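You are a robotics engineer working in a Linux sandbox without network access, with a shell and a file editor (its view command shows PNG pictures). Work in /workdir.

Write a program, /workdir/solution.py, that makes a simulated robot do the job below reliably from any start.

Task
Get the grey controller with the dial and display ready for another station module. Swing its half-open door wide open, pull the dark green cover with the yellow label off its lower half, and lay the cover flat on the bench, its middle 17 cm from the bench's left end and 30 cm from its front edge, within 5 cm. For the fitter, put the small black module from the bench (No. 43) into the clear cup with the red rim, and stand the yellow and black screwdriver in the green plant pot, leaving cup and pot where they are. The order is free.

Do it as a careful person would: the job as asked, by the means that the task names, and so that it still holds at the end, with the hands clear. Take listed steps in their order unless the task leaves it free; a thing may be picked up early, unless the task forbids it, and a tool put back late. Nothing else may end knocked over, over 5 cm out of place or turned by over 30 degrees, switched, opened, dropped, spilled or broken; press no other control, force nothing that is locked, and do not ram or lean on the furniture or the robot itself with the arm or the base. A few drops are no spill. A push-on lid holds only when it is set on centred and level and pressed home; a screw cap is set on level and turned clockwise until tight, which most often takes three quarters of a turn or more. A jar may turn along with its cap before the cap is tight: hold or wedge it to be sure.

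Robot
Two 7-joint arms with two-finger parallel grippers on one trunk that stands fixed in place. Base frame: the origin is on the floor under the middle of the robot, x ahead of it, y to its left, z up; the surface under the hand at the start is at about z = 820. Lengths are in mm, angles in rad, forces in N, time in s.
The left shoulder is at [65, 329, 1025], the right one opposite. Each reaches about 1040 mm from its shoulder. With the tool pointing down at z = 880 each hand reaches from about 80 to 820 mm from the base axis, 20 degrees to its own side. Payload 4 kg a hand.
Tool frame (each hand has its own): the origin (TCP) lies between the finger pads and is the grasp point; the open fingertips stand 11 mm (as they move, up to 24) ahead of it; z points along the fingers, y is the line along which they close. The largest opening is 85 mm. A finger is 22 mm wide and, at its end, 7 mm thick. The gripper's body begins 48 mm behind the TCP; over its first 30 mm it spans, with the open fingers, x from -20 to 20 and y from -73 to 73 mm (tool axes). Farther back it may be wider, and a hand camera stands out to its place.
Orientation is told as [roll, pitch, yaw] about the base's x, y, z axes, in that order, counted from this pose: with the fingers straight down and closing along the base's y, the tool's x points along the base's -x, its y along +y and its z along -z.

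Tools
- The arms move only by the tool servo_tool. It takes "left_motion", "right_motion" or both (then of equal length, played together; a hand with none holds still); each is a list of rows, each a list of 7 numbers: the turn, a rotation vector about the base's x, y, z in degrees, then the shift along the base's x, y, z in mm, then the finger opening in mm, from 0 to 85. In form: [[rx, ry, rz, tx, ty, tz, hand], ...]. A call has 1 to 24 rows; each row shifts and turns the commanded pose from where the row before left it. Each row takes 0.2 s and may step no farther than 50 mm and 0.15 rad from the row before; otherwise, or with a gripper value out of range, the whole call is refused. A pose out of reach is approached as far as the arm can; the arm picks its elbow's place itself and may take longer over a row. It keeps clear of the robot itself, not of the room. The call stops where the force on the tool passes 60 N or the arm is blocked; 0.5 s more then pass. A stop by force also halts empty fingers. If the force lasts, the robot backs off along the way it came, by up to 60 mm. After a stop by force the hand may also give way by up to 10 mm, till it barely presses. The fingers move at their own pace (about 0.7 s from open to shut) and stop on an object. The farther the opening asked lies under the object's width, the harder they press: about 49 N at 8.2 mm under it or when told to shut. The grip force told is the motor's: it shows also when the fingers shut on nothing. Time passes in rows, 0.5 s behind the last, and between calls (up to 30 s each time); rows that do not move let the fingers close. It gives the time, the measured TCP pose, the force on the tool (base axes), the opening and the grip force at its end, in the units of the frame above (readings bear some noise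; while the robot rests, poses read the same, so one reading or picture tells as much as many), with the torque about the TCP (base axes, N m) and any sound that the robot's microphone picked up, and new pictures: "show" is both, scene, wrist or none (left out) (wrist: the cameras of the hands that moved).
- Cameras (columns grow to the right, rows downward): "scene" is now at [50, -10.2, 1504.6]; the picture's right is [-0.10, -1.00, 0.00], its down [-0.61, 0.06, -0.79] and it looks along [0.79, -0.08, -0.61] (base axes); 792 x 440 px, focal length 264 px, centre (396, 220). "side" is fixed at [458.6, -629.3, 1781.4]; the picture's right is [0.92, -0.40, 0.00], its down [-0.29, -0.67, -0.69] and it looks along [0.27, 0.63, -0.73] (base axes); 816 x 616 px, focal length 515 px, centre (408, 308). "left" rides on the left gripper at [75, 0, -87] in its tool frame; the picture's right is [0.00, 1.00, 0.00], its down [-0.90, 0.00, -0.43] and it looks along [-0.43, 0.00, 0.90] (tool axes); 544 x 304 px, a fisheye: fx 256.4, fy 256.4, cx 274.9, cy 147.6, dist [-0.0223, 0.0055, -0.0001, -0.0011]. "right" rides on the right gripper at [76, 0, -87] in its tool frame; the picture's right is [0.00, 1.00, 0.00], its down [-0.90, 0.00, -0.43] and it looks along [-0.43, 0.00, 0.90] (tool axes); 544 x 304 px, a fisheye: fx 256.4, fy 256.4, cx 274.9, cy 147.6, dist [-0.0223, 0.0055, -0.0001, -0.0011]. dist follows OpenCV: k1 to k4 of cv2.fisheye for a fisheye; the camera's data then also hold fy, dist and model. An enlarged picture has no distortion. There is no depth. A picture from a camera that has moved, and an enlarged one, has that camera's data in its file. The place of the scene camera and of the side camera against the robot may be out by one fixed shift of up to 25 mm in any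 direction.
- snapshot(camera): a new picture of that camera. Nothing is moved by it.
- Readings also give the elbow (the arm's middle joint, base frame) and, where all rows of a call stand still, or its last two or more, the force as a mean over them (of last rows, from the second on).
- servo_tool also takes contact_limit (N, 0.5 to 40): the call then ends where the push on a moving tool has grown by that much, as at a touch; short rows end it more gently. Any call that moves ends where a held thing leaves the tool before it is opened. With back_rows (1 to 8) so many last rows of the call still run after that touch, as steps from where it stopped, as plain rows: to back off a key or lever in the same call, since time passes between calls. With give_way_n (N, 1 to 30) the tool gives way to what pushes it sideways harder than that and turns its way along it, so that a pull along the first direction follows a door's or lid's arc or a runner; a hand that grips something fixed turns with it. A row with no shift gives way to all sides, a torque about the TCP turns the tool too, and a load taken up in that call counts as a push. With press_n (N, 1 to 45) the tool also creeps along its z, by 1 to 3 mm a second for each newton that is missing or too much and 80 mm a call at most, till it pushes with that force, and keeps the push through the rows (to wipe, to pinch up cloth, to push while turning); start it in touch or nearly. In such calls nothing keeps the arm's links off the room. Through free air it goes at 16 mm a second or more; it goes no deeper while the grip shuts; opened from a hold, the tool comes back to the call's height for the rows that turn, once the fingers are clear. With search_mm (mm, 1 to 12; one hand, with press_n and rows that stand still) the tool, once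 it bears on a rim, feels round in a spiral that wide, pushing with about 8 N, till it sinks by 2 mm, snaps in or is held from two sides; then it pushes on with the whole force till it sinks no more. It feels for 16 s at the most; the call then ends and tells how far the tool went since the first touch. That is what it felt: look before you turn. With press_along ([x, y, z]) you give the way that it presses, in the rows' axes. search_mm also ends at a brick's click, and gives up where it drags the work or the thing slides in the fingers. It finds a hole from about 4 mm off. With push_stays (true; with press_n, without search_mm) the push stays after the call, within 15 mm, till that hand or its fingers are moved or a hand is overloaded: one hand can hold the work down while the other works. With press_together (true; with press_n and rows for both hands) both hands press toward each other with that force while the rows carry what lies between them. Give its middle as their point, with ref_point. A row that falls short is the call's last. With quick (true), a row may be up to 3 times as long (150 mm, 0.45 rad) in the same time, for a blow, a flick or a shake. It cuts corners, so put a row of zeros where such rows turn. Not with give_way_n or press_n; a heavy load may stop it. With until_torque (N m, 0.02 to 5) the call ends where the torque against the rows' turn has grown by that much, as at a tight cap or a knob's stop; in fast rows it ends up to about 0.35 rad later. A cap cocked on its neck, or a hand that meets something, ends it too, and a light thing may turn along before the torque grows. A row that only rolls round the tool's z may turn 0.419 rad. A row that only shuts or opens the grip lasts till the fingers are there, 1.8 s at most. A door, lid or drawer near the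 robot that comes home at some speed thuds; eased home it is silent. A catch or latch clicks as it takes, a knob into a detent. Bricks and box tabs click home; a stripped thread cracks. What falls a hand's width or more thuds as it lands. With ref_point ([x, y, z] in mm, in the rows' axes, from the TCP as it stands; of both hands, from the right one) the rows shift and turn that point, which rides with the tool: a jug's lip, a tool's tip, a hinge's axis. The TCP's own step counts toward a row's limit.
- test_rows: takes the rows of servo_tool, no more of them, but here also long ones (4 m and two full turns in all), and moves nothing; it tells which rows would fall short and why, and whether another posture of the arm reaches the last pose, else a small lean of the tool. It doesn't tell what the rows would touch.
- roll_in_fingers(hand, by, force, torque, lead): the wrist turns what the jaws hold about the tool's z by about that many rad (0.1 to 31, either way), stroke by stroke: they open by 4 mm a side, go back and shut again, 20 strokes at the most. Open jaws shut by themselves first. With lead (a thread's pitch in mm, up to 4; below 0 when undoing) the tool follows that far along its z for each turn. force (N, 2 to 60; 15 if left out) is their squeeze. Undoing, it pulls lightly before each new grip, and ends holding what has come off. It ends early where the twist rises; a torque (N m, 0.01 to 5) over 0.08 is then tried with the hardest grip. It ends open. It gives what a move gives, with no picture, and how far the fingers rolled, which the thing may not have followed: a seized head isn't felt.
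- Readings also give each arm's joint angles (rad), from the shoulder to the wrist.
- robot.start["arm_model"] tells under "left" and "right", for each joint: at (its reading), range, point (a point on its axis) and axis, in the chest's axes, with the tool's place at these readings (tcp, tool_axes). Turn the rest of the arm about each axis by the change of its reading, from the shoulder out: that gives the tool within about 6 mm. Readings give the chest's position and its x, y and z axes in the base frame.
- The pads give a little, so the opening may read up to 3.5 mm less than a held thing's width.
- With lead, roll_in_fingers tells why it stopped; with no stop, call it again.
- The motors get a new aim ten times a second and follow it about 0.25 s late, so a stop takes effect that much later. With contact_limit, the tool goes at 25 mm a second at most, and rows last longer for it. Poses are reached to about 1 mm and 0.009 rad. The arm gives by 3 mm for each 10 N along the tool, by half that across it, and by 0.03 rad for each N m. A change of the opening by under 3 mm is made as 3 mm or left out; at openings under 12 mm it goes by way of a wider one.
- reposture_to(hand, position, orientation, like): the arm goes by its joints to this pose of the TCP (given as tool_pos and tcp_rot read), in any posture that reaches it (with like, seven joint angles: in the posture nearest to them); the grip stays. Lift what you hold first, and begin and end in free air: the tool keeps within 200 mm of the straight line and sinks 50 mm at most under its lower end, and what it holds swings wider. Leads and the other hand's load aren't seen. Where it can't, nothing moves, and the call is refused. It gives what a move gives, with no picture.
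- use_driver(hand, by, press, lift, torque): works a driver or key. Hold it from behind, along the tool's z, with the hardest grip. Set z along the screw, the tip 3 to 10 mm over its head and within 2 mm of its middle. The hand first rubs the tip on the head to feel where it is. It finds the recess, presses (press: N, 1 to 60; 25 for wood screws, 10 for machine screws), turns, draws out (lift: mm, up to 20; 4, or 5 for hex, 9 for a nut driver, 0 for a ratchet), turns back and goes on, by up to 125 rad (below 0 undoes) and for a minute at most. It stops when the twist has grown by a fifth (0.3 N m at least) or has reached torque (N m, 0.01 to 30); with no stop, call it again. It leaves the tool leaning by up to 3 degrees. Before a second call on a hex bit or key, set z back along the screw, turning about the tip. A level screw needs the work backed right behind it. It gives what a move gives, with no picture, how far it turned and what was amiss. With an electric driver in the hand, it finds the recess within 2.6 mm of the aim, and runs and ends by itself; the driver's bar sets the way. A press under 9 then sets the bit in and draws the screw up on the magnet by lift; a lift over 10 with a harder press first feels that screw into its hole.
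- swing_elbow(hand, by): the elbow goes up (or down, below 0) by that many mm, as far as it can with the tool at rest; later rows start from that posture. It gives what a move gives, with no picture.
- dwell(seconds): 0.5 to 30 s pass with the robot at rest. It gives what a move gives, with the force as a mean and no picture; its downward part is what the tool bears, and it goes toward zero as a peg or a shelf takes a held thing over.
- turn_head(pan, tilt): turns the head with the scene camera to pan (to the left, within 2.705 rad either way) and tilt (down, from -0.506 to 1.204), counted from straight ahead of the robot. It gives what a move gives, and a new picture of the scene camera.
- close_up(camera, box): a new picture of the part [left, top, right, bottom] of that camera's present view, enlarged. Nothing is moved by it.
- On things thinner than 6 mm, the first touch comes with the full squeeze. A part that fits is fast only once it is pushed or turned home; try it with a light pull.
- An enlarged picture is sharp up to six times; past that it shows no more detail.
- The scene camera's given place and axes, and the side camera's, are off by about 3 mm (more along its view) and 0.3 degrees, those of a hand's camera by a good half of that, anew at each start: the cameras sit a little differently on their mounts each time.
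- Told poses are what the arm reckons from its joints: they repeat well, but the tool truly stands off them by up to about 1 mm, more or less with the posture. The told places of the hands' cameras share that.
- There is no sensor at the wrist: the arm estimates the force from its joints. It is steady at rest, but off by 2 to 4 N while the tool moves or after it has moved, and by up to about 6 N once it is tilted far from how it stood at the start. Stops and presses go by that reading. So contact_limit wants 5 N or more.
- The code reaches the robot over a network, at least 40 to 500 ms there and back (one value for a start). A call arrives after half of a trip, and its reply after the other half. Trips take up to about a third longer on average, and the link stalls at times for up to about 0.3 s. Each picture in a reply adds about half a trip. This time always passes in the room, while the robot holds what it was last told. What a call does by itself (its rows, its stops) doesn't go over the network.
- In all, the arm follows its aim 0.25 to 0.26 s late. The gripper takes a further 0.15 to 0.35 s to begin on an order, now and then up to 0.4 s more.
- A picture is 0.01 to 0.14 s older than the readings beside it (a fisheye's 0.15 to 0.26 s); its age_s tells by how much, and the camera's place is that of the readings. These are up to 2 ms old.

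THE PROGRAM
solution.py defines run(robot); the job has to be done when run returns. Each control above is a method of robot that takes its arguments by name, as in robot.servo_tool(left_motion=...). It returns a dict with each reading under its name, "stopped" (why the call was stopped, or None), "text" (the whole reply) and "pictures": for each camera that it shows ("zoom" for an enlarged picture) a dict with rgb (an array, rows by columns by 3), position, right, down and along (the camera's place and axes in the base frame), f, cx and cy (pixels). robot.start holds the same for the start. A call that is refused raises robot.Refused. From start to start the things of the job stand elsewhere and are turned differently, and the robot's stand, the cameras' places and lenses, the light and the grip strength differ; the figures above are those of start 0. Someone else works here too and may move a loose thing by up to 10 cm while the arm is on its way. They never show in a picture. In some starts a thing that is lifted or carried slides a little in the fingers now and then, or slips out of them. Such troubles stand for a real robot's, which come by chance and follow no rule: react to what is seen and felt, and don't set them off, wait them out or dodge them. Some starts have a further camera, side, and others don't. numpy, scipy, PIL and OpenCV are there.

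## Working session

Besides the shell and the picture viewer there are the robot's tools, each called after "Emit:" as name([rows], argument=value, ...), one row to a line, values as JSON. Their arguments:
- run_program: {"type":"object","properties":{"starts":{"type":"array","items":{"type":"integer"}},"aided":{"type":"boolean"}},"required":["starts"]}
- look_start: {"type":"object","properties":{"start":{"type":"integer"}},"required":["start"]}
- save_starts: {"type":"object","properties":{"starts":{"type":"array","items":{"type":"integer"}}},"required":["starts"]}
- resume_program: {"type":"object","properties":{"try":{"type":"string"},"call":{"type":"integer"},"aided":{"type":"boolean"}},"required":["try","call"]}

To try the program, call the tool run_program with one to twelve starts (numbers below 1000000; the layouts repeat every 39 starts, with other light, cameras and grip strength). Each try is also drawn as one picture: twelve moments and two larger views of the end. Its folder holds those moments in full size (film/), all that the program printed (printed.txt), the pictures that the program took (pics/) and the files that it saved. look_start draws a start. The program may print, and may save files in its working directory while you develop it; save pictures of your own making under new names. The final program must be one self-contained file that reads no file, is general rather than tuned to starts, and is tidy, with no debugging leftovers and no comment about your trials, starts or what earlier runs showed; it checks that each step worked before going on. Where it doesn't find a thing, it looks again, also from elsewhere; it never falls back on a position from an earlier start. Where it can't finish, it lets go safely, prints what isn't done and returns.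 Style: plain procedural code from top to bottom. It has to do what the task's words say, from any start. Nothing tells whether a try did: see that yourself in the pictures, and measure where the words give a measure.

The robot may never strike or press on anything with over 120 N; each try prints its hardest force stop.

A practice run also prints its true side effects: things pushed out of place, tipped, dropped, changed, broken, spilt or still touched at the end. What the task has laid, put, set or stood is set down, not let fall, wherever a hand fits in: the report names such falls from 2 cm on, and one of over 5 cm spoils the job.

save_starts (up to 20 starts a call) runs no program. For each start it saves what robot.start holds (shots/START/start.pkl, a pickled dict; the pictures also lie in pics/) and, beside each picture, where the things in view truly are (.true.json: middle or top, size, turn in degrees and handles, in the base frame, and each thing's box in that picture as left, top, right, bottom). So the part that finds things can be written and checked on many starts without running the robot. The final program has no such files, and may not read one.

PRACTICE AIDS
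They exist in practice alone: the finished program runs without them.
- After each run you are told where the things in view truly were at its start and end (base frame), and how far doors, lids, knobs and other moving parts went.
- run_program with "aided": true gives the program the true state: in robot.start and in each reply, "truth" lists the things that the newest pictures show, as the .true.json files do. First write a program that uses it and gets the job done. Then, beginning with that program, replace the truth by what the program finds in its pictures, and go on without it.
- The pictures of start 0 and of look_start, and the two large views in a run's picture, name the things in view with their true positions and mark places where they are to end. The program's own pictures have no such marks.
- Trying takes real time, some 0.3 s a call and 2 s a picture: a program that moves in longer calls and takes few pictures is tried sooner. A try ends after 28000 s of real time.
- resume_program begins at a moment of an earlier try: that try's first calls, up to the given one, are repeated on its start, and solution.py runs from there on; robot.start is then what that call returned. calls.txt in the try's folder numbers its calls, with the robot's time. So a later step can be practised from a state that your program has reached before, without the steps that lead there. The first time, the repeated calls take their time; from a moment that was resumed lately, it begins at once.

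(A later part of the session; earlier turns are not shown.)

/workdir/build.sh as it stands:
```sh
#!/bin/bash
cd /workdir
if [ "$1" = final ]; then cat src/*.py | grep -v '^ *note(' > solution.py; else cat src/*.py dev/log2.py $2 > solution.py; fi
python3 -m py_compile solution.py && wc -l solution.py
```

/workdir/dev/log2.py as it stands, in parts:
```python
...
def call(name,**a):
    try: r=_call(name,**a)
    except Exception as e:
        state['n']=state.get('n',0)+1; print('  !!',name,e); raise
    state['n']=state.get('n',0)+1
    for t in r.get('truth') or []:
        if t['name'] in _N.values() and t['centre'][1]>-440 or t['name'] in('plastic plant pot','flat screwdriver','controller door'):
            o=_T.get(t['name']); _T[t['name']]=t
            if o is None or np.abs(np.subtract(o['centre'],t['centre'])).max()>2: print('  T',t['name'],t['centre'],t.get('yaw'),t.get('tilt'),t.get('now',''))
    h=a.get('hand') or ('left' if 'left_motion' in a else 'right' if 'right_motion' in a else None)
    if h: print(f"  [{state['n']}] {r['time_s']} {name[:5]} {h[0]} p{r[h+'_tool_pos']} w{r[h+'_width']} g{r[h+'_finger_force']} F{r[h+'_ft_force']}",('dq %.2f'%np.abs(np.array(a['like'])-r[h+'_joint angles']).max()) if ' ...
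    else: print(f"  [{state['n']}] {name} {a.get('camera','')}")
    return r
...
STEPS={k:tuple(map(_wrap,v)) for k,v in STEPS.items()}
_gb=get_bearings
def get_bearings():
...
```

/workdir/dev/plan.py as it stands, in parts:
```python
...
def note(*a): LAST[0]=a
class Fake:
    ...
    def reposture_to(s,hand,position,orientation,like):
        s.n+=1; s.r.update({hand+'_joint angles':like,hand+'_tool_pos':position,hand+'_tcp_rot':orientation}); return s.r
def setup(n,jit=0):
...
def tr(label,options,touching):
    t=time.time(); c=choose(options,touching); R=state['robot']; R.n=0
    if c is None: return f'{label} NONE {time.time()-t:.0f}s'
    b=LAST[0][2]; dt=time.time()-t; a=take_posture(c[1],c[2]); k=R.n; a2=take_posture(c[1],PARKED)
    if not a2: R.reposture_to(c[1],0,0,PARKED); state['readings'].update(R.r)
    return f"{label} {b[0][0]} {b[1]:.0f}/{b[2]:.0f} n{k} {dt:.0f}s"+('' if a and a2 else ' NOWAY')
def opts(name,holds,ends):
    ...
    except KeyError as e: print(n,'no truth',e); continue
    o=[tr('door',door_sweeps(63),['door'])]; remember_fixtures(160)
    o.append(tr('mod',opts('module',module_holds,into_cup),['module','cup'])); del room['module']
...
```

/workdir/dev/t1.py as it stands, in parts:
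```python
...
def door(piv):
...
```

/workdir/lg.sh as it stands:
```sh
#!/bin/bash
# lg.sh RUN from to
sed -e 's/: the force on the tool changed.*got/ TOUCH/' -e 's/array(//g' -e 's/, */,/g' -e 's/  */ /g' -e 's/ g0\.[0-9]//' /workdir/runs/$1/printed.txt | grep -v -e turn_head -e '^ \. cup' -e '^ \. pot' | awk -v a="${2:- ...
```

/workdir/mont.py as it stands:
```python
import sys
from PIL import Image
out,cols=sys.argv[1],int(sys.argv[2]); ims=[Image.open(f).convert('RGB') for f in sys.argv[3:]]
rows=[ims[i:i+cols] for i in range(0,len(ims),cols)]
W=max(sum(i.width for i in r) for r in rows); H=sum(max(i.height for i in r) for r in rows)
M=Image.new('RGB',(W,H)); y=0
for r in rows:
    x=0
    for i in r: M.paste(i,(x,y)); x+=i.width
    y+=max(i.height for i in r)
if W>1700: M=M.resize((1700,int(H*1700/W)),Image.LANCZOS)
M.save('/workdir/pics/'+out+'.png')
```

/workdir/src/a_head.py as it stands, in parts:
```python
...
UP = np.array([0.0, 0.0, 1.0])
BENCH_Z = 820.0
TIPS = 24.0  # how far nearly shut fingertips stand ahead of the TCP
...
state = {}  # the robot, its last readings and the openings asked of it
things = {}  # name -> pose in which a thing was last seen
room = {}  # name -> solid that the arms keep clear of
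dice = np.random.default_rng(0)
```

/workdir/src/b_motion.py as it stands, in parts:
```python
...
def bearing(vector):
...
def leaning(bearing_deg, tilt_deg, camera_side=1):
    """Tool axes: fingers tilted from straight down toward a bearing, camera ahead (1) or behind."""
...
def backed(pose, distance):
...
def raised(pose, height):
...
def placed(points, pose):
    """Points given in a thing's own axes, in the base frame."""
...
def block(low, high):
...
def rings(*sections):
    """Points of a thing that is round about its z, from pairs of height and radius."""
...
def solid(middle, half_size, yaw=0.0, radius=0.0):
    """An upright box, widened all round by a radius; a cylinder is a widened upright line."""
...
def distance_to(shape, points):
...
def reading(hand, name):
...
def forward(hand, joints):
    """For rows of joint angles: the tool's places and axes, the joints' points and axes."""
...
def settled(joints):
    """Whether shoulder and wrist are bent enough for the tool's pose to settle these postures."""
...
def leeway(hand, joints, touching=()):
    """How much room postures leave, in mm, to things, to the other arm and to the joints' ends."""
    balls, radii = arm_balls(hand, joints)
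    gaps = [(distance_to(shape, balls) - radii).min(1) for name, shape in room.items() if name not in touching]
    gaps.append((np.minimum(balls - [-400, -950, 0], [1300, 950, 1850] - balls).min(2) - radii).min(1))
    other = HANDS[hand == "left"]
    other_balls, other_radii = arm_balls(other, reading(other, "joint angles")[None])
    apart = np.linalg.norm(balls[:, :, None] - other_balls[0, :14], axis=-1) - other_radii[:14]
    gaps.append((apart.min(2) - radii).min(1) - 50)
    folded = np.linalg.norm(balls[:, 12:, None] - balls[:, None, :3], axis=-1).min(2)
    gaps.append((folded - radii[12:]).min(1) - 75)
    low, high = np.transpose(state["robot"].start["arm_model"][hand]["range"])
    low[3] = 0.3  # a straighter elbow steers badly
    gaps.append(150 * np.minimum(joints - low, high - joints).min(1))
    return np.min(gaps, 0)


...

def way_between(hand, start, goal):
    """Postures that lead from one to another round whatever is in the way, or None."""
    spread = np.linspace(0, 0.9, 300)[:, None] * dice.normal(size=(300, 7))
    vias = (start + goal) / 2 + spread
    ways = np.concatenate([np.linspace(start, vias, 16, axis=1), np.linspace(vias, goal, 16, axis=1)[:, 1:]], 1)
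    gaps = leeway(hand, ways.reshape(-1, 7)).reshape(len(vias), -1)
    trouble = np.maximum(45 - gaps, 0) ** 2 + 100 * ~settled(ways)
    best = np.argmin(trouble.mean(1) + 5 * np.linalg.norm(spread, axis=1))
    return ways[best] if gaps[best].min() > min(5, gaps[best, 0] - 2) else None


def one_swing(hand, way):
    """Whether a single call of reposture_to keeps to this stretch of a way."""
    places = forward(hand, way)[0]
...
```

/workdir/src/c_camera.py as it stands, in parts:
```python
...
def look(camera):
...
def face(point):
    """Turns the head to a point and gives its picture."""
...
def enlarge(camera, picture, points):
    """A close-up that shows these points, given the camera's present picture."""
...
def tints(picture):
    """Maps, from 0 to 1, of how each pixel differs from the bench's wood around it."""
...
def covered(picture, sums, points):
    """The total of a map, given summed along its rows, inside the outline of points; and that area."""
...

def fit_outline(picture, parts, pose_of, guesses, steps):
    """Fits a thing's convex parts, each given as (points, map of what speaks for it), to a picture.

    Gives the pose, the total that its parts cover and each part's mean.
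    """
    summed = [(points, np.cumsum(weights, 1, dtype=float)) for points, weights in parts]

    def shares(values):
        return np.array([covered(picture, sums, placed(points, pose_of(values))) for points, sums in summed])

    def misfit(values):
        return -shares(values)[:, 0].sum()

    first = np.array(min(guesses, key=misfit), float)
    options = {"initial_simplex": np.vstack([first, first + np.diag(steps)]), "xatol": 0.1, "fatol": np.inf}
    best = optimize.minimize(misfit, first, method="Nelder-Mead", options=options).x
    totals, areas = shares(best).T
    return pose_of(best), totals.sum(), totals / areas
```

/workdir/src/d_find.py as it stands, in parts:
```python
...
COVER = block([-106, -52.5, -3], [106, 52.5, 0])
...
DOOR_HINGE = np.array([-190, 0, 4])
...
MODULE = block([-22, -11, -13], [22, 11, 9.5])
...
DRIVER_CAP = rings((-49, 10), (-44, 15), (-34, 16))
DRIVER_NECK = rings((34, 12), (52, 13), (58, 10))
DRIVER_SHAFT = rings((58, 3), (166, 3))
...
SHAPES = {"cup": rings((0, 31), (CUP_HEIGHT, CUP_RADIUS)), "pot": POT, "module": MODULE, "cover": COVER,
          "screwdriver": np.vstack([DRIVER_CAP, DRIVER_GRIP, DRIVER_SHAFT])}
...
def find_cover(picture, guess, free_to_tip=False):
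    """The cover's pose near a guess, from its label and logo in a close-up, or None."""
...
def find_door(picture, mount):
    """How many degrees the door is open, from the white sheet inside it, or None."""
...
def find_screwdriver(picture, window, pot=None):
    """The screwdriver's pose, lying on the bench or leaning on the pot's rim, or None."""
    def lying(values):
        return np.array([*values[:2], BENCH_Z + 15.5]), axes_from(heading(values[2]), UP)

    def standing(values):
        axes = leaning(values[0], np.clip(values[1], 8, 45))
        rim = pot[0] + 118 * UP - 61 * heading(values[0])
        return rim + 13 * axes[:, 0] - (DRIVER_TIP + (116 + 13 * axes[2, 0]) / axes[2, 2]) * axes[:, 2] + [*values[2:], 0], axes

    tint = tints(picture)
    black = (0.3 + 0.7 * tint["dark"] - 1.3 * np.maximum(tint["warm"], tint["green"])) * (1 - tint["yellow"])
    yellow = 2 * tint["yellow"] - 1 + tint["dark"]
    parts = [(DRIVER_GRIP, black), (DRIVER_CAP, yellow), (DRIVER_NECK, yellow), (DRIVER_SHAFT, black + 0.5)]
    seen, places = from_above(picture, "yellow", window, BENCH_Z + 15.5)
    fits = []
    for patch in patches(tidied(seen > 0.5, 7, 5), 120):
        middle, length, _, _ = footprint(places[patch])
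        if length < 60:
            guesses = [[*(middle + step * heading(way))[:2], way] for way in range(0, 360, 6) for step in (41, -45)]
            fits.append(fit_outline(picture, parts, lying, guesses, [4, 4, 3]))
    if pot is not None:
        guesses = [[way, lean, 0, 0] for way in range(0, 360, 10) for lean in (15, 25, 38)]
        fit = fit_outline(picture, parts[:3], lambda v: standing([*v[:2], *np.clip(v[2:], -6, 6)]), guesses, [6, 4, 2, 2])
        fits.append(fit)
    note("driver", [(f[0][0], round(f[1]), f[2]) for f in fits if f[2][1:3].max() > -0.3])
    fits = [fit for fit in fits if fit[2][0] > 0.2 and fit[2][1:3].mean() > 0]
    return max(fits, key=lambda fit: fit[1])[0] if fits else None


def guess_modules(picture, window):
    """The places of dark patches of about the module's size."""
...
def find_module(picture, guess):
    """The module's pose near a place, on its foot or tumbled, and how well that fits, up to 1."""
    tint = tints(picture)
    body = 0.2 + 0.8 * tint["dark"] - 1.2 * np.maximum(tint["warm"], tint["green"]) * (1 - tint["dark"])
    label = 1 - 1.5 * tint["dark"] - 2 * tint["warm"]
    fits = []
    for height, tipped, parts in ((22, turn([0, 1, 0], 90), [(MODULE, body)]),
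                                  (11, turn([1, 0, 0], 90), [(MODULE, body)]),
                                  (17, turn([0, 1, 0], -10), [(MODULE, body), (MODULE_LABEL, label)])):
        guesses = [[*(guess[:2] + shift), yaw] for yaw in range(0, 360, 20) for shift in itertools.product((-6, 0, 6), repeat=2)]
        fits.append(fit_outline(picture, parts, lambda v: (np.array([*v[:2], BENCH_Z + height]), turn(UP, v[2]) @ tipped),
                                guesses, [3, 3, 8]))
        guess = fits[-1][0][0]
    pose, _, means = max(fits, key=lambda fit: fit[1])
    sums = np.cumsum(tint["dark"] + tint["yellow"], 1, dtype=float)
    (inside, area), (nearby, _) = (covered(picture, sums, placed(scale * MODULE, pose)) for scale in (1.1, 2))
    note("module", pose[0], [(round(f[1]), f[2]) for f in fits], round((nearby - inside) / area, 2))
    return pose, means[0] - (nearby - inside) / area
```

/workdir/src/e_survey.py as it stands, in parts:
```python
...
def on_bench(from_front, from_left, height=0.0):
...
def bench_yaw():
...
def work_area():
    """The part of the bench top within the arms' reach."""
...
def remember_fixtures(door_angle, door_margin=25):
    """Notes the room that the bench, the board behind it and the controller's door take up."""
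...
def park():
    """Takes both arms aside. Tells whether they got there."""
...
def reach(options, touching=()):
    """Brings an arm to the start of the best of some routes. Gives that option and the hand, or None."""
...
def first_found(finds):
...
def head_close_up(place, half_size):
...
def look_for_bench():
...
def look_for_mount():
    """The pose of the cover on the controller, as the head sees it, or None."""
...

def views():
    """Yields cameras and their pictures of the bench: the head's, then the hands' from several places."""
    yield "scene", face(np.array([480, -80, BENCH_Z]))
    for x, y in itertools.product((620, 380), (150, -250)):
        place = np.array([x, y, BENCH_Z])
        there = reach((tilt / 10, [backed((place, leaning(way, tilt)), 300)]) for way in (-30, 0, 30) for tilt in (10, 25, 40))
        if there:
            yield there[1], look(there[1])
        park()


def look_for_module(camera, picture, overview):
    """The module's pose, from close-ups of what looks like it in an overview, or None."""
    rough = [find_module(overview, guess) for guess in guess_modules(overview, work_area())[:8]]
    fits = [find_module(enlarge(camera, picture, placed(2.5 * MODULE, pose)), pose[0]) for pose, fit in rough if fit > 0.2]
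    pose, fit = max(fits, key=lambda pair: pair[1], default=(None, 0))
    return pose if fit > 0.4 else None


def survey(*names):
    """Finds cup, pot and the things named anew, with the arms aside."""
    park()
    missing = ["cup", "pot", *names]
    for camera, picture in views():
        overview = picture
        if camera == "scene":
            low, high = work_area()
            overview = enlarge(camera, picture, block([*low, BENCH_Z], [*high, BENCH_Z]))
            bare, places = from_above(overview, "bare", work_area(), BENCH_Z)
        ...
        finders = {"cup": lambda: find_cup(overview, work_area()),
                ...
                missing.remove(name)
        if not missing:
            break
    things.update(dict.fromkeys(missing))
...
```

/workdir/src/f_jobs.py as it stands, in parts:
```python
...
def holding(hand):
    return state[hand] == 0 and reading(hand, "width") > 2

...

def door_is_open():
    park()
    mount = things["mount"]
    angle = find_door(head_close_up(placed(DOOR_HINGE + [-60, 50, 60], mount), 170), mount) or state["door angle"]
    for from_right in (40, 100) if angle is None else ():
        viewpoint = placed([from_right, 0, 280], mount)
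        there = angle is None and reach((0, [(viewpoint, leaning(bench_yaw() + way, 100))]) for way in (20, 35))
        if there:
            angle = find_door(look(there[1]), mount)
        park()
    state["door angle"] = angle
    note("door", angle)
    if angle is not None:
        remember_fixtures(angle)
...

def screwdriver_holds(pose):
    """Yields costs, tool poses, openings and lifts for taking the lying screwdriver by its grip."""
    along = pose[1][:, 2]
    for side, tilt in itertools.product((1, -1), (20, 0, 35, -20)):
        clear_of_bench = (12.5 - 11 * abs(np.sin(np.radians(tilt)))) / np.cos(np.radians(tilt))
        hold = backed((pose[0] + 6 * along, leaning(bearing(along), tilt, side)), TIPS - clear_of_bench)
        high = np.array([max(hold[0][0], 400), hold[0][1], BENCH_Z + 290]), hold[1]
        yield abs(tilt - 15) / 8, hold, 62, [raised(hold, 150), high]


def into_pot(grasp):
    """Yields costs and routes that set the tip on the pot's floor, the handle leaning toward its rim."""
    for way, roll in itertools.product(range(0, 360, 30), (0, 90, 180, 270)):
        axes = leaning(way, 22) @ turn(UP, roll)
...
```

View /workdir/runs/009_start2/film.png

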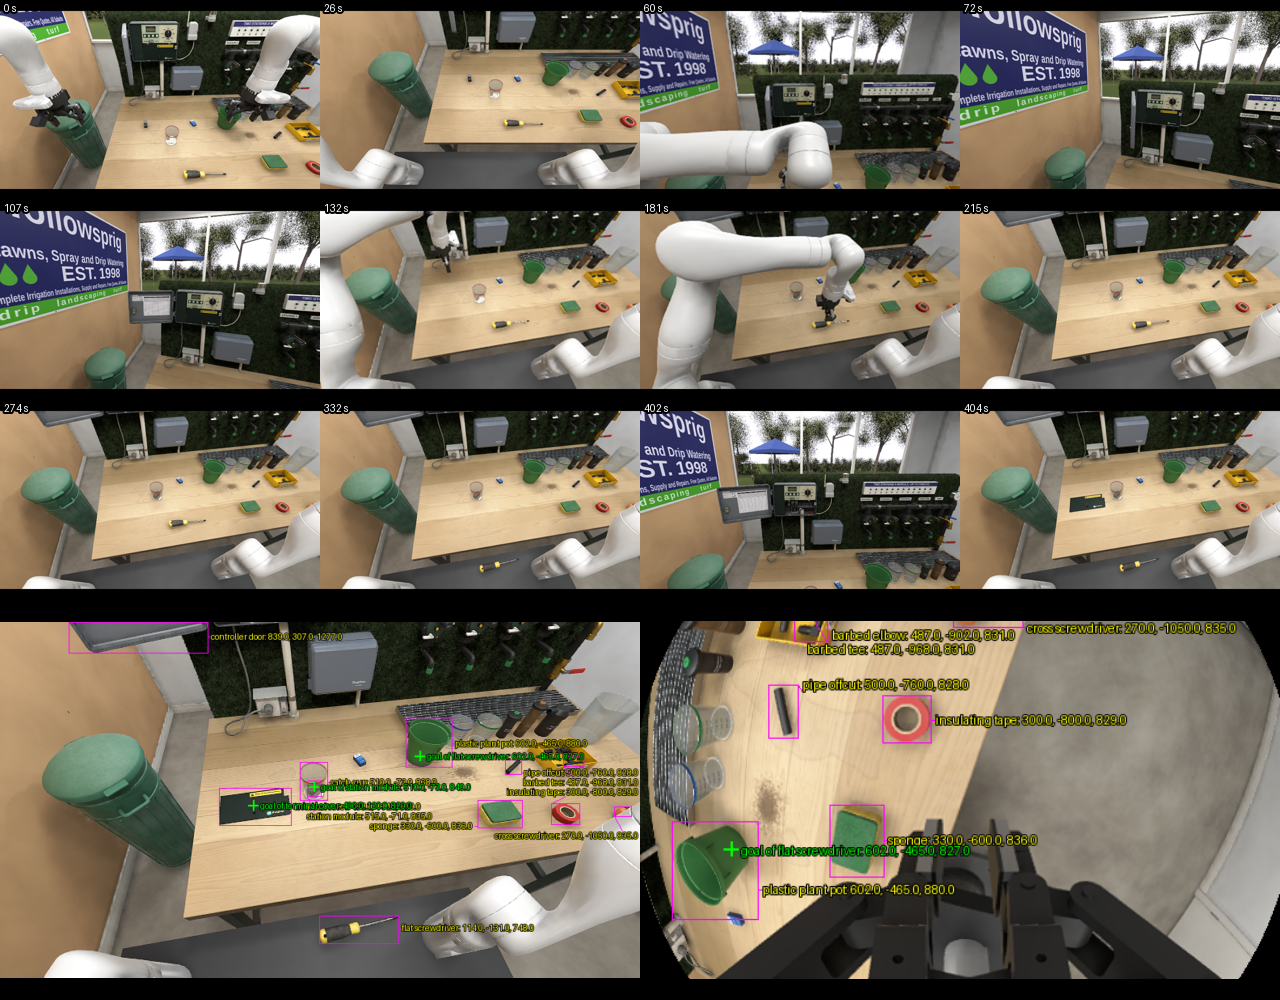

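```bash
cd /workdir; sed -i "s/if t\['name'\] in _N.values() and t\['centre'\]\[1\]>-440 or/if t['name'] in _N.values() and t['centre'][1]>-440 and not (t['name']=='station module' and t['centre'][2]>1200) or/" dev/log2.py; ./lg.sh 009_start2 63 160 | grep -v -e "903.0" -e "SEEN cup" -e "SEEN pot" -e repos -e close_up -e snapshot -e "\. module"| awk '/screwdriver_is_in_pot/{f=1} f||/flat/' | head -50; ls runs/009_start2/pics | grep png | tr '\n' ' '
```

```text
== screwdriver_is_in_pot
 . driver [([ 286.97,-170.8 ,835.5 ]),1234,[ 0.75,0.42,-0.16,0.64])),([ 286.96,-170.75,835.5 ]),1234,[ 0.75,0.42,-0.16,0.64])),([ 605.27,-523.37,983.88]),685,[ 0.86,0.04,-0.83]))]
 SEEN screwdriver [ 285.5 -229.8 835.5] ERR [-3.5 0.2 0.5]
== screwdriver_is_in_pot -> False 17
== stand_screwdriver_in_pot
 . choose 222 ('right',0.9,15.4,[ 0.48,0.36,-0.57,1.88,0.37,1.3 ,0.33]))
 [105] 218.9 servo r p[213.0,-786.6,1142.8] w62.4 F[-1.4,0.5,-0.8] 
 . driver [([ 289.18,-170.85,835.5 ]),3156,[0.62,0.99,0.31,0.59])),([ 289.2 ,-170.86,835.5 ]),3156,[0.62,0.99,0.31,0.59]))]
 SEEN screwdriver [ 288.5 -229.8 835.5] ERR [-0.5 0.2 0.5]
 [109] 227.4 servo r p[289.3,-152.0,905.7] w61.9 F[-1.0,0.0,0.5] 
 [110] 228.6 servo r p[289.2,-160.8,878.3] w62.4 F[0.0,-0.5,0.7] 
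 [111] 230.9 servo r p[289.6,-172.3,849.8] w61.9 F[-0.2,0.5,1.5] 
 [112] 232.6 servo r p[289.6,-172.1,850.2] w33.6 g47.4 F[-0.3,0.9,1.8] 
 T flat screwdriver [289.0,-230.0,854.0] -91.0 0 
 [113] 234.1 servo r p[289.1,-172.1,869.0] w33.6 g47.5 F[-0.8,0.9,-1.7] 
 T flat screwdriver [299.0,-216.0,835.0] -92.0 1 
 [114] 235.6 servo r p[289.0,-171.9,957.3] w0.0 g26.8 F[-1.0,1.2,-0.3] stopped in row 5 (right hand): the held thing left the tool; the commanded pose is now the measured one 
== stand_screwdriver_in_pot -> None 19
== screwdriver_is_in_pot
 . driver [([ 299.27,-156.78,835.5 ]),1208,[ 0.77,0.41,-0.14,0.58])),([ 299.3 ,-156.81,835.5 ]),1208,[ 0.77,0.41,-0.14,0.58])),([ 608.98,-524.1 ,983.55]),684,[ 0.85,0.04,-0.82]))]
 SEEN screwdriver [ 295.2 -215.6 835.5] ERR [-3.8 0.4 0.5]
== screwdriver_is_in_pot -> False 21
== stand_screwdriver_in_pot
 . choose 222 ('right',0.9,15.2,[ 0.5 ,0.4 ,-0.55,1.81,0.37,1.33,0.31]))
 [119] 249.6 servo r p[212.8,-786.4,1142.4] w62.4 F[0.1,0.7,-0.6] 
 . driver [([ 302.23,-157.03,835.5 ]),3175,[0.62,0.99,0.33,0.61])),([ 302.24,-157.04,835.5 ]),3175,[0.62,0.99,0.33,0.61]))]
 SEEN screwdriver [ 299.1 -215.9 835.5] ERR [0.1 0.1 0.5]
 [123] 258.2 servo r p[304.2,-137.5,905.5] w62.4 F[-0.9,-0.1,-0.8] 
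 [124] 259.3 servo r p[303.4,-147.3,877.9] w62.4 F[-0.5,-0.4,-0.8] 
 [125] 261.6 servo r p[301.7,-158.0,849.3] w62.4 F[1.0,0.2,0.4] 
 [126] 263.3 servo r p[301.8,-158.1,849.3] w33.6 g47.8 F[0.9,0.2,0.6] 
 T flat screwdriver [298.0,-213.0,835.0] -92.0 22 
 [127] 265.1 servo r p[302.7,-158.2,869.4] w33.6 F[-0.9,1.1,-1.2] 
 [128] 266.0 servo r p[302.1,-157.7,906.8] w0.0 g38.2 F[0.5,0.1,-2.0] stopped in row 2 (right hand): the held thing left the tool; the commanded pose is now the measured one 
== stand_screwdriver_in_pot -> None 23
== screwdriver_is_in_pot
 . driver [([ 299.04,-153.37,835.5 ]),1102,[ 0.73,0.33,-0.3 ,0.63])),([ 299.06,-153.41,835.5 ]),1102,[ 0.73,0.33,-0.3 ,0.63])),([ 605.23,-523.29,983.93]),686,[ 0.86,0.04,-0.83]))]
 SEEN screwdriver [ 295.5 -212.3 835.5] ERR [-1.5 0.7 0.5]
== screwdriver_is_in_pot -> False 24
== stand_screwdriver_in_pot
 . choose 222 ('right',0.9,14.4,[ 0.5 ,0.41,-0.55,1.8 ,0.37,1.33,0.31]))
 [133] 277.5 servo r p[213.0,-786.8,1142.4] w61.6 F[0.0,0.1,-1.2] 
 . driver [([ 301.17,-153.39,835.5 ]),3120,[0.62,0.97,0.35,0.5 ])),([ 301.16,-153.43,835.5 ]),3120,[0.62,0.97,0.35,0.5 ]))]
 SEEN screwdriver [ 298.9 -212.4 835.5] ERR [1.9 0.6 0.5]
 [137] 286.1 servo r p[302.1,-133.4,905.8] w61.6 F[-0.1,0.5,0.1] 
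 [138] 287.3 servo r p[302.2,-144.1,877.4] w61.6 F[0.6,0.6,-1.7] 
 [139] 289.6 servo r p[301.2,-154.0,849.7] w61.6 F[0.5,0.4,-0.8] 
 [140] 291.8 servo r p[301.1,-154.1,850.1] w33.6 g47.1 F[0.0,-0.4,0.1] 
 T flat screwdriver [297.0,-213.0,855.0] -94.0 22 
 [141] 293.4 servo r p[301.2,-154.6,869.5] w33.6 g46.7 F[-0.5,0.3,-0.1] 
000_left.png 000_right.png 000_scene.png 000_side.png 009_scene.png 010_scene.png 011_zoom.png 012_zoom.png 031_left.png 032_zoom.png 039_scene.png 040_scene.png 041_zoom.png 042_scene.png 043_zoom.png 059_scene.png 060_zoom.png 061_scene.png 062_zoom.png 063_zoom.png 064_zoom.png 069_left.png 070_zoom.png 084_scene.png 085_zoom.png 086_zoom.png 087_zoom.png 092_left.png 093_zoom.png 097_scene.png 098_zoom.png 099_zoom.png 100_zoom.png 105_left.png 106_zoom.png 109_scene.png 110_zoom.png 111_zoom.png 112_zoom.png 117_left.png 118_zoom.png 121_scene.png 122_zoom.png 123_zoom.png 124_zoom.png 125_scene.png 126_zoom.png 130_right.png 141_scene.png 142_zoom.png 146_right.png 157_scene.png 158_zoom.png 162_right.png 179_scene.png 180_zoom.png 182_left.png 184_scene.png 185_zoom.png 187_left.png 189_scene.png 190_zoom.png 191_scene.png 192_zoom.png 196_left.png 197_zoom.png 215_scene.png 216_zoom.png 217_scene.png 218_zoom.png 
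```

```bash
cd /workdir; ./lg.sh 009_start2 141 146 | grep -v -e "903.0" ; ./lg.sh 009_start2 63 74 | grep -e module; cd runs/009_start2/pics; python3 /workdir/mont.py m1 2 $PWD/085_zoom.png $PWD/087_zoom.png $PWD/086_zoom.png $PWD/182_left.png; cat 085_zoom.json; ls /workdir/pics | head -0
```

```text
 [141] 293.4 servo r p[301.2,-154.6,869.5] w33.6 g46.7 F[-0.5,0.3,-0.1] 
 T flat screwdriver [161.0,-204.0,835.0] -112.0 75 
 [142] 295.4 servo r p[314.3,-154.3,1014.2] w22.3 F[-0.6,-0.1,-0.5] stopped in row 7 (right hand): the held thing left the tool; the commanded pose is now the measured one ['heard: thud']
 . choose 49 ('right',2.9,8.7,[ 0.39,0.27,-0.55,1.76,0.33,1.46,0.5 ]))
 T flat screwdriver [114.0,-131.0,748.0] -85.0 157 
 [143] 298.5 servo r p[349.5,82.5,1020.3] w0.0 g34.5 F[-1.8,0.4,0.1] 
 [144] 300.6 servo r p[349.3,82.3,886.3] w0.0 g34.4 F[-0.9,-0.4,-0.9] 
 [145] 303.3 servo r p[350.4,81.8,847.5] w0.0 g34.3 F[-3.1,-2.8,-0.5] 
 [146] 304.8 servo r p[350.4,81.9,847.7] w12.0 F[-1.6,-2.3,-1.9] 
 . module [ 286.98 -170.99 831. ] [(519,[0.81])),(789,[0.98])),(756,[ 0.98,-0.42]))] 0.56
 . module [500.56 -72.03 831. ] [(284,[0.52])),(287,[0.48])),(285,[ 0.52,-0.39]))] 0.11
 . module [ 286.54 -177.12 831. ] [(23311,[0.82])),(34686,[0.98])),(33017,[ 0.97,-0.4 ]))] 0.5
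 . module [520.47 -72.11 837. ] [(-7879,[-0.65])),(-8306,[-0.66])),(-7406,[-0.65,0.25]))] 0.01
 SEEN module [ 286.5 -177.1 831. ] ERR [-228.5 -106.1 -4. ]
== module_is_in_cup -> False 10
== put_module_in_cup
 . module [ 285.62 -174.09 831. ] [(18343,[0.92])),(20889,[0.92])),(19786,[ 0.92,-0.35]))] 0.74
== put_module_in_cup -> None 11
== module_is_in_cup
{"position": [30.1, -14.5, 1475.8], "right": [-0.1664, -0.9861, 0.0], "down": [-0.8018, 0.1353, -0.582], "along": [0.5739, -0.0969, -0.8132], "f": 529.9, "cx": 307.2, "cy": 192.6, "age_s": 0.106}
```

View /workdir/pics/m1.png

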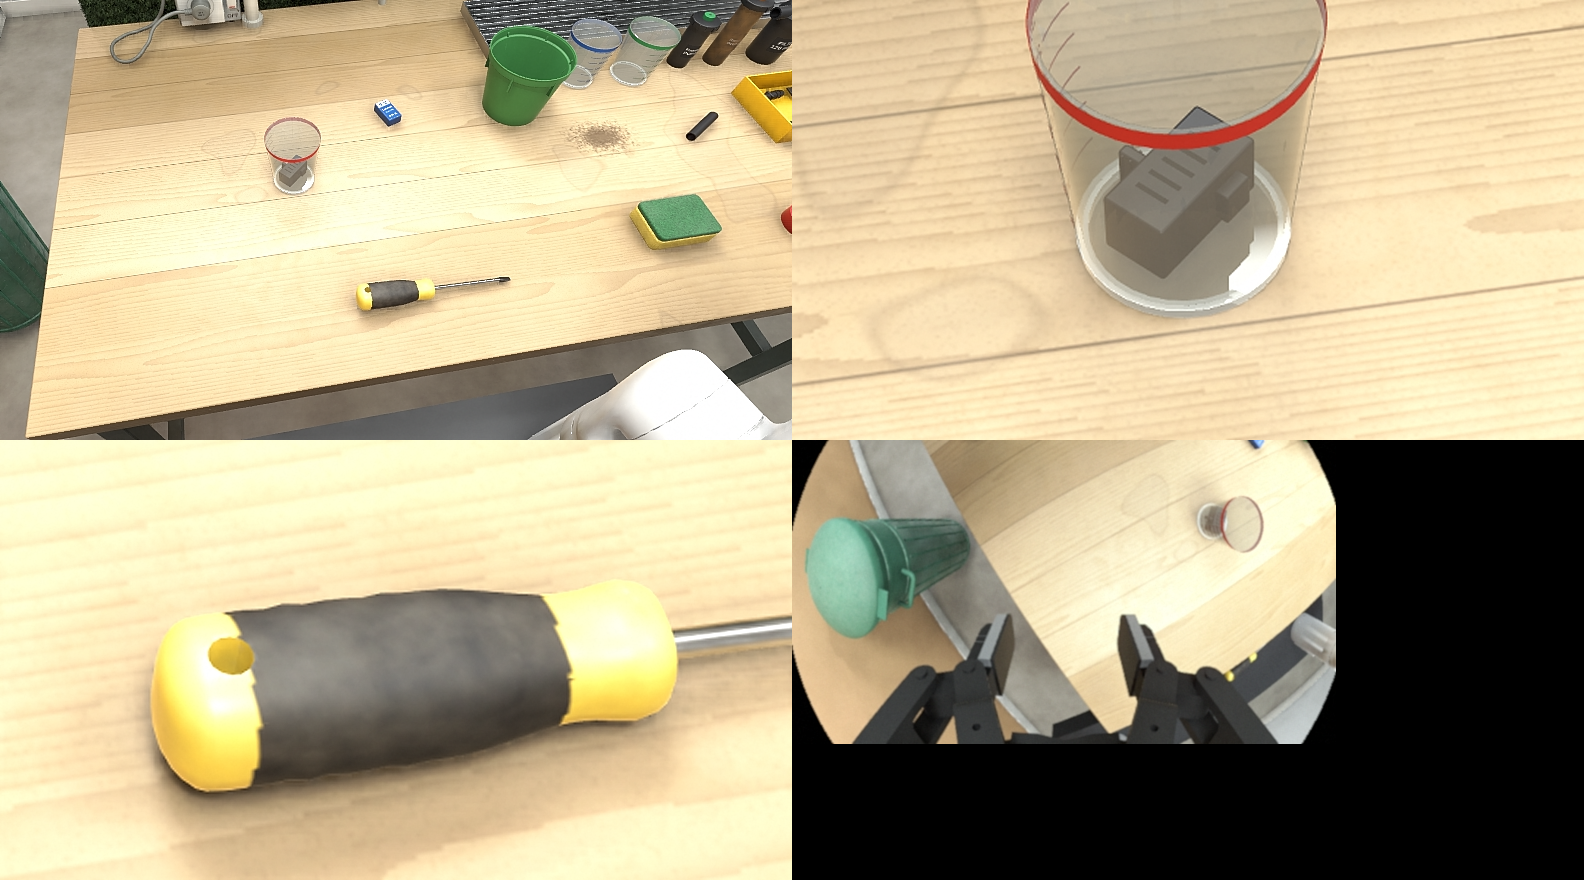

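```bash
cd /workdir; cat > ed.py <<'E'
def sub(p,*pairs):
    p='/workdir/src/'+p; s=open(p).read()
    for a,b in zip(pairs[::2],pairs[1::2]):
        assert s.count(a)==1,(s.count(a),a); s=s.replace(a,b)
    open(p,'w').write(s)
def fn(p,name,text):
    import re
    p='/workdir/src/'+p; s=open(p).read(); a=s.index('\ndef '+name+'(')+1; m=re.search(r'\n\n\n(?=\S)',s[a:]); b=a+m.start()+1 if m else len(s)
    open(p,'w').write(s[:a]+text.strip('\n')+'\n'+s[b:] if text.strip() else s[:a]+s[b+2:])
E
python3 - <<'E'
from ed import *
fn('b_motion.py','way_between','''
def way_between(hand, start, goal):
    """Postures that lead from one to another, well above the bench and round what is in the way, or None."""
    vias = (start + goal) / 2 + np.linspace(0, 0.8, 500)[:, None] * dice.normal(size=(500, 7))
    ways = np.concatenate([np.linspace(start, vias, 16, axis=1), np.linspace(vias, goal, 16, axis=1)[:, 1:]], 1)
    gaps = leeway(hand, ways.reshape(-1, 7)).reshape(len(vias), -1)
    places = forward(hand, ways.reshape(-1, 7))[0].reshape(len(vias), -1, 3)
    steps = np.linalg.norm(np.diff(places, axis=1), axis=2) + 150 * np.linalg.norm(np.diff(ways, axis=1), axis=2)
    trouble = (np.maximum(55 - gaps, 0) / 12) ** 2 + (np.maximum(1030 - places[..., 2], 0) / 40) ** 2 + ~settled(ways)
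    clear = gaps.min(1) > min(5, gaps[0, 0] - 2)
    costs = (steps * (1 + trouble[:, 1:])).sum(1) + 1000 * ~settled(vias)
    return ways[clear][costs[clear].argmin()] if clear.any() else None
''')
sub('c_camera.py','''def fit_outline(''','''def share_of(picture, tint, points):
    """The mean of a tint inside the outline of some points."""
    total, area = covered(picture, np.cumsum(tints(picture)[tint], 1, dtype=float), points)
    return total / area


def fit_outline(''')
sub('d_find.py','''    note("driver", [(f[0][0], round(f[1]), f[2]) for f in fits if f[2][1:3].max() > -0.3])
    fits = [fit for fit in fits if fit[2][0] > 0.2 and fit[2][1:3].mean() > 0]
    return max(fits, key=lambda fit: fit[1])[0] if fits else None
''','''    for pose, _, means in sorted(fits, key=lambda fit: -fit[1]):
        ends = [share_of(picture, "yellow", placed(part, pose)) for part in (DRIVER_CAP, DRIVER_NECK)]
        note("driver", pose[0], means, np.array(ends))
        if means[0] > 0.2 and sum(ends) > 0.35 and means[1:].min() > -0.6:
            return pose
    return None
''','''    sums = np.cumsum(tint["dark"] + tint["yellow"], 1, dtype=float)
    (inside, area), (nearby, _) = (covered(picture, sums, placed(scale * MODULE, pose)) for scale in (1.1, 2))
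    note("module", pose[0], [(round(f[1]), f[2]) for f in fits], round((nearby - inside) / area, 2))
    return pose, means[0] - (nearby - inside) / area
''','''    inside, nearby = (scale ** 2 * share_of(picture, "dark", placed(scale * MODULE, pose)) for scale in (1.1, 2))
    note("module", pose[0], [(round(f[1]), f[2]) for f in fits], round(nearby - inside, 2))
    return pose, means[0] - 1.5 * (nearby - inside)
''','DRIVER_NECK = rings((34, 12), (52, 13), (58, 10))','DRIVER_NECK = rings((34, 12), (50, 13), (55, 10))')
fn('e_survey.py','views','''
def views():
    """Yields cameras and their pictures of the bench: the head's, then the hands' from several places."""
    yield "scene", face(np.array([480, -80, BENCH_Z]))
    into_the_cup = [(things["cup"][0], 220)] if things.get("cup") else []
    for place, distance in into_the_cup + [(np.array([x, y, BENCH_Z]), 330) for x in (600, 340) for y in (150, -250)]:
        there = reach((tilt / 3 + abs(way) / 30, [backed((place, leaning(way, tilt)), distance)])
                      for way in (-60, -30, 0, 30, 60) for tilt in (10, 20, 30))
        if there:
            yield there[1], look(there[1])
        park()
''')
fn('e_survey.py','look_for_module','''
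def look_for_module(camera, picture, overview):
    """The module's pose, from close-ups of what looks like it in an overview, or None."""
    def near(name, place, distance):
        return things.get(name) and np.linalg.norm((place - things[name][0])[:2]) < distance

    fits = []
    for guess in guess_modules(overview, work_area())[:8]:
        if near("cup", guess, 25):
            fits.append(((guess, np.eye(3)), 0.4))
        elif not near("screwdriver", guess, 25) and find_module(overview, guess)[1] > 0.1:
            fits.append(find_module(enlarge(camera, picture, guess + block([-50] * 3, [50] * 3)), guess))
    pose, fit = max(fits, key=lambda pair: pair[1], default=(None, 0))
    return pose if fit > 0.3 else None
''')
sub('e_survey.py','''missing = ["cup", "pot", *names]''','''missing = ["cup", "pot", "screwdriver", *(set(names) - {"screwdriver"})]''',
'''        if not missing:
''','''        if not set(missing) & {"cup", "pot", *names}:
''')
sub('f_jobs.py','''reading(hand, "width") > 2''','''reading(hand, "width") > 2 and reading(hand, "finger_force") > 10''')
fn('f_jobs.py','screwdriver_holds','''
def screwdriver_holds(pose):
    """Yields costs, tool poses, openings and lifts. A lift first leads low and away from the bench's edges."""
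    middle = on_bench(230, 230)
    inward = np.array([max(middle[0] - pose[0][0], 0), min(middle[1] - pose[0][1], 0), 0])
    for side, tilt, share in itertools.product((1, -1), (0, 15, 30, -15), (1, 0.5, 0) if inward.any() else (1,)):
        swept = placed(SHAPES["screwdriver"], pose) + np.linspace(0, share, 8)[:, None, None] * inward
        if share == 0 or all(distance_to(room[name], swept).min() > 25 for name in ("cup", "pot") if name in room):
            clear_of_bench = (14 - 11 * abs(np.sin(np.radians(tilt)))) / np.cos(np.radians(tilt))
            hold = backed((pose[0], leaning(bearing(pose[1][:, 2]), tilt, side)), TIPS - clear_of_bench)
            inland = hold[0] + share * inward, hold[1]
            yield abs(tilt - 5) / 8 + 6 * (1 - share), hold, 62, [raised(hold, 40), raised(inland, 40), raised(inland, 250)]
''')
E
cd dev; cat >> plan.py <<'E'
E
python3 - <<'E'
s=open('/workdir/dev/plan.py').read()
s=s.replace("s.n+=1; s.r","s.n+=1; s.z.append(position[2] if position else 0); s.r").replace("s.n=0\n","s.n=0; s.z=[]\n",1).replace("R.n=0","R.n=0; R.z=[]").replace("n{k} {dt:.0f}s","n{k} z{min(R.z+[9999]):.0f}-{max(R.z+[0]):.0f}")
s=s.replace("    o=[tr('door'","""    remember_fixtures(80,60); room["unseen"] = solid(on_bench(400, 800), [400, 800, 130], bench_yaw())
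    lk=tr('look',[(abs(way - 20) / 5, [(placed([40, 0, 220], things['mount']), leaning(way, 100))]) for way in (10, 20, 30)],[]); del room['unseen']; remember_fixtures(80)
    o=[lk,tr('door'""")
open('/workdir/dev/plan.py','w').write(s)
E
export OMP_NUM_THREADS=1; (python3 -W ignore plan.py 0 "range(0,7)" > /tmp/p1.txt 2>&1 & python3 -W ignore plan.py 0 "(12,18,25,27,29,35)" > /tmp/p2.txt 2>&1; wait); cat /tmp/p1.txt /tmp/p2.txt
```

```text
0  [590.  20.] look l 2/17 n6 z1069-1787 | door l 3/11 n3 z1143-1328 | mod r 7/15 n2 z979-1156 | sd r 1/10 n3 z955-1143 | cov r 0/12 n2 z1086-1249
1  [490.  70.] look r 0/18 n2 z1060-1224 | door l 2/12 n3 z1064-1328 | mod l 0/7 n2 z979-1143 | sd l 1/11 n3 z955-1143 | cov r 3/12 n2 z1143-1199
2  [490. 120.] look r 0/18 n2 z1061-1224 | door l 4/12 n3 z1143-1505 | mod l 0/7 n2 z979-1143 | sd r 2/14 n2 z953-1143 | cov l 2/11 n2 z1093-1199
3  [540. 170.] look l 0/10 n2 z1143-1710 | door l 2/10 n3 z1101-1363 | mod l 0/7 n2 z979-1168 | sd l 1/10 n2 z955-1152 | cov l 0/9 n3 z1114-1199
4  [540. 120.] look l 2/11 n13 z1129-1693 | door l 2/10 n3 z1077-1543 | mod r 10/19 n2 z979-1151 | sd l 2/11 n2 z953-1143 | cov l 0/9 n3 z1134-1199
5  [490. 120.] look r 0/18 n2 z1142-1223 | door l 4/12 n2 z1081-1659 | mod l 0/7 n2 z979-1143 | sd l 1/10 n2 z955-1143 | cov l 3/12 n2 z1069-1199
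6  [490. 170.] look l 2/10 n4 z1143-1805 | door l 2/10 n3 z1143-1607 | mod l 3/12 n2 z979-1143 | sd r 2/12 n2 z955-1247 | cov l 2/11 n3 z1129-1241
12  [490. 120.] look r 0/18 n2 z1070-1224 | door l 4/12 n3 z1143-1590 | mod r 0/7 n2 z979-1142 | sd r 3/16 n3 z955-1142 | cov l 2/11 n2 z1125-1218
18  [540. 270.] look l 0/9 n3 z1032-1548 | door l 2/10 n2 z1004-1363 | mod l 3/10 n2 z979-1143 | sd l 1/9 n2 z955-1143 | cov l 0/9 n2 z1130-1199
25  [590. 220.] look l 0/9 n3 z1142-1327 | door l 2/10 n2 z1016-1519 | mod l 0/7 n2 z979-1142 | sd l 1/10 n2 z955-1142 | cov l 0/9 n2 z1107-1199
27  [540. 170.] look l 0/10 n2 z1142-1710 | door l 2/10 n3 z1101-1363 | mod r 40/48 n2 z974-1168 | sd r 1/11 n2 z955-1142 | cov l 0/9 n3 z1114-1199
29  [490. 220.] look l 0/9 n3 z1143-1764 | door l 2/10 n2 z991-1363 | mod l 0/7 n2 z979-1143 | sd l 2/10 n2 z953-1143 | cov l 0/9 n2 z1120-1199
35  [590. 120.] look l 0/9 n3 z1030-1592 | door l 2/10 n2 z1033-1328 | mod l 3/13 n2 z979-1143 | sd l 1/10 n2 z955-1142 | cov l 0/10 n2 z1047-1199
```

```bash
cd /workdir; python3 - <<'E'
from ed import *
sub('b_motion.py','[1300, 950, 1850]','[1300, 950, 1780]')
fn('e_survey.py','get_bearings','''
def controller_views(mount):
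    """Yields hands and their pictures of the controller and the inside of its door."""
    for distance in (225, 290):
        there = reach((abs(way - 30) / 10, [backed((placed([-40, 0, 0], mount) + 40 * UP, leaning(bench_yaw() + way, 100)), distance)])
                      for way in (10, 20, 30, 40, 50))
        if there:
            yield there[1], look(there[1])
        park()


def get_bearings():
    """Finds the bench, the controller and its door. Tells whether that worked."""
    room["trunk"] = solid([0, 0, 800], [0, 0, 800], radius=130)
    room["stand"] = solid([0, 0, 400], [160, 420, 400])
    room["unseen"] = solid([900, 0, 475], [750, 2000, 475])
    room["board"] = solid([1060, 0, 1000], [500, 2000, 1000])
    park()
    things["bench"] = look_for_bench()
    things["mount"] = by_head = things["bench"] and look_for_mount()
    if by_head is None:
        return False
    remember_fixtures(80, door_margin=50)
    for hand, picture in controller_views(by_head):
        by_hand = find_cover(enlarge(hand, picture, placed(1.4 * COVER, by_head)), by_head)
        if by_hand is not None:
            # A hand's camera is placed more exactly than the head's.
            state["head shift"] = by_hand[0] - by_head[0]
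            state["door angle"] = find_door(picture, by_hand)
            park()
            things["mount"], things["bench"] = by_hand, look_for_bench() or things["bench"]
            del room["unseen"]
            return True
    return False
''')
fn('f_jobs.py','door_is_open','''
def door_is_open():
    park()
    mount = things["mount"]
    state["door angle"] = angle = (
        state["door angle"] or find_door(head_close_up(placed(DOOR_HINGE + [-60, 50, 60], mount), 170), mount)
        or first_found(find_door(picture, mount) for _, picture in controller_views(mount)))
    note("door", angle)
    if angle is not None:
        remember_fixtures(angle)
    park()
    return angle is not None and angle > 150
''')
s=open('/workdir/dev/plan.py').read()
s=s.replace("[(abs(way - 20) / 5, [(placed([40, 0, 220], things['mount']), leaning(way, 100))]) for way in (10, 20, 30)]","[(abs(way - 30) / 10, [backed((placed([-40, 0, 0], things['mount']) + 40 * UP, leaning(way, 100)), 225)]) for way in (10, 20, 30,40,50)]").replace("(80,60)","(80,50)")
open('/workdir/dev/plan.py','w').write(s)
E
./build.sh dev; cd dev; export OMP_NUM_THREADS=1; (python3 -W ignore plan.py 0 "range(0,5)" > /tmp/p1.txt 2>&1 & python3 -W ignore plan.py 0 "(6,18,25,29,35)" > /tmp/p2.txt 2>&1; wait); cat /tmp/p1.txt /tmp/p2.txt | cut -c1-75; cat >> log2.py <<'E'
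_run=run
def run(robot):
    _run(robot); print(' '*3000)
E
cd ..; ./build.sh dev
```

```text
1206 solution.py
0  [590.  20.] look r 2/10 n2 z1111-1224 | door l 3/11 n3 z1143-1328 | mod 
1  [490.  70.] look r 2/10 n2 z1143-1224 | door l 2/12 n3 z1064-1328 | mod 
2  [490. 120.] look l 0/9 n3 z1121-1371 | door l 4/12 n3 z1130-1505 | mod l
3  [540. 170.] look l 0/8 n4 z1143-1435 | door l 2/10 n3 z1070-1363 | mod l
4  [540. 120.] look l 1/13 n4 z1030-1477 | door l 2/10 n3 z1106-1363 | mod 
6  [490. 170.] look l 0/9 n2 z1007-1725 | door l 2/10 n3 z1143-1575 | mod l
18  [540. 270.] look l 0/8 n3 z1035-1625 | door l 2/10 n2 z1004-1363 | mod 
25  [590. 220.] look l 0/8 n4 z1012-1224 | door l 2/10 n2 z1016-1519 | mod 
29  [490. 220.] look l 1/10 n5 z1143-1736 | door l 2/10 n3 z1097-1363 | mod
35  [590. 120.] look l 1/10 n3 z998-1224 | door l 2/10 n3 z1130-1328 | mod 
1209 solution.py
```

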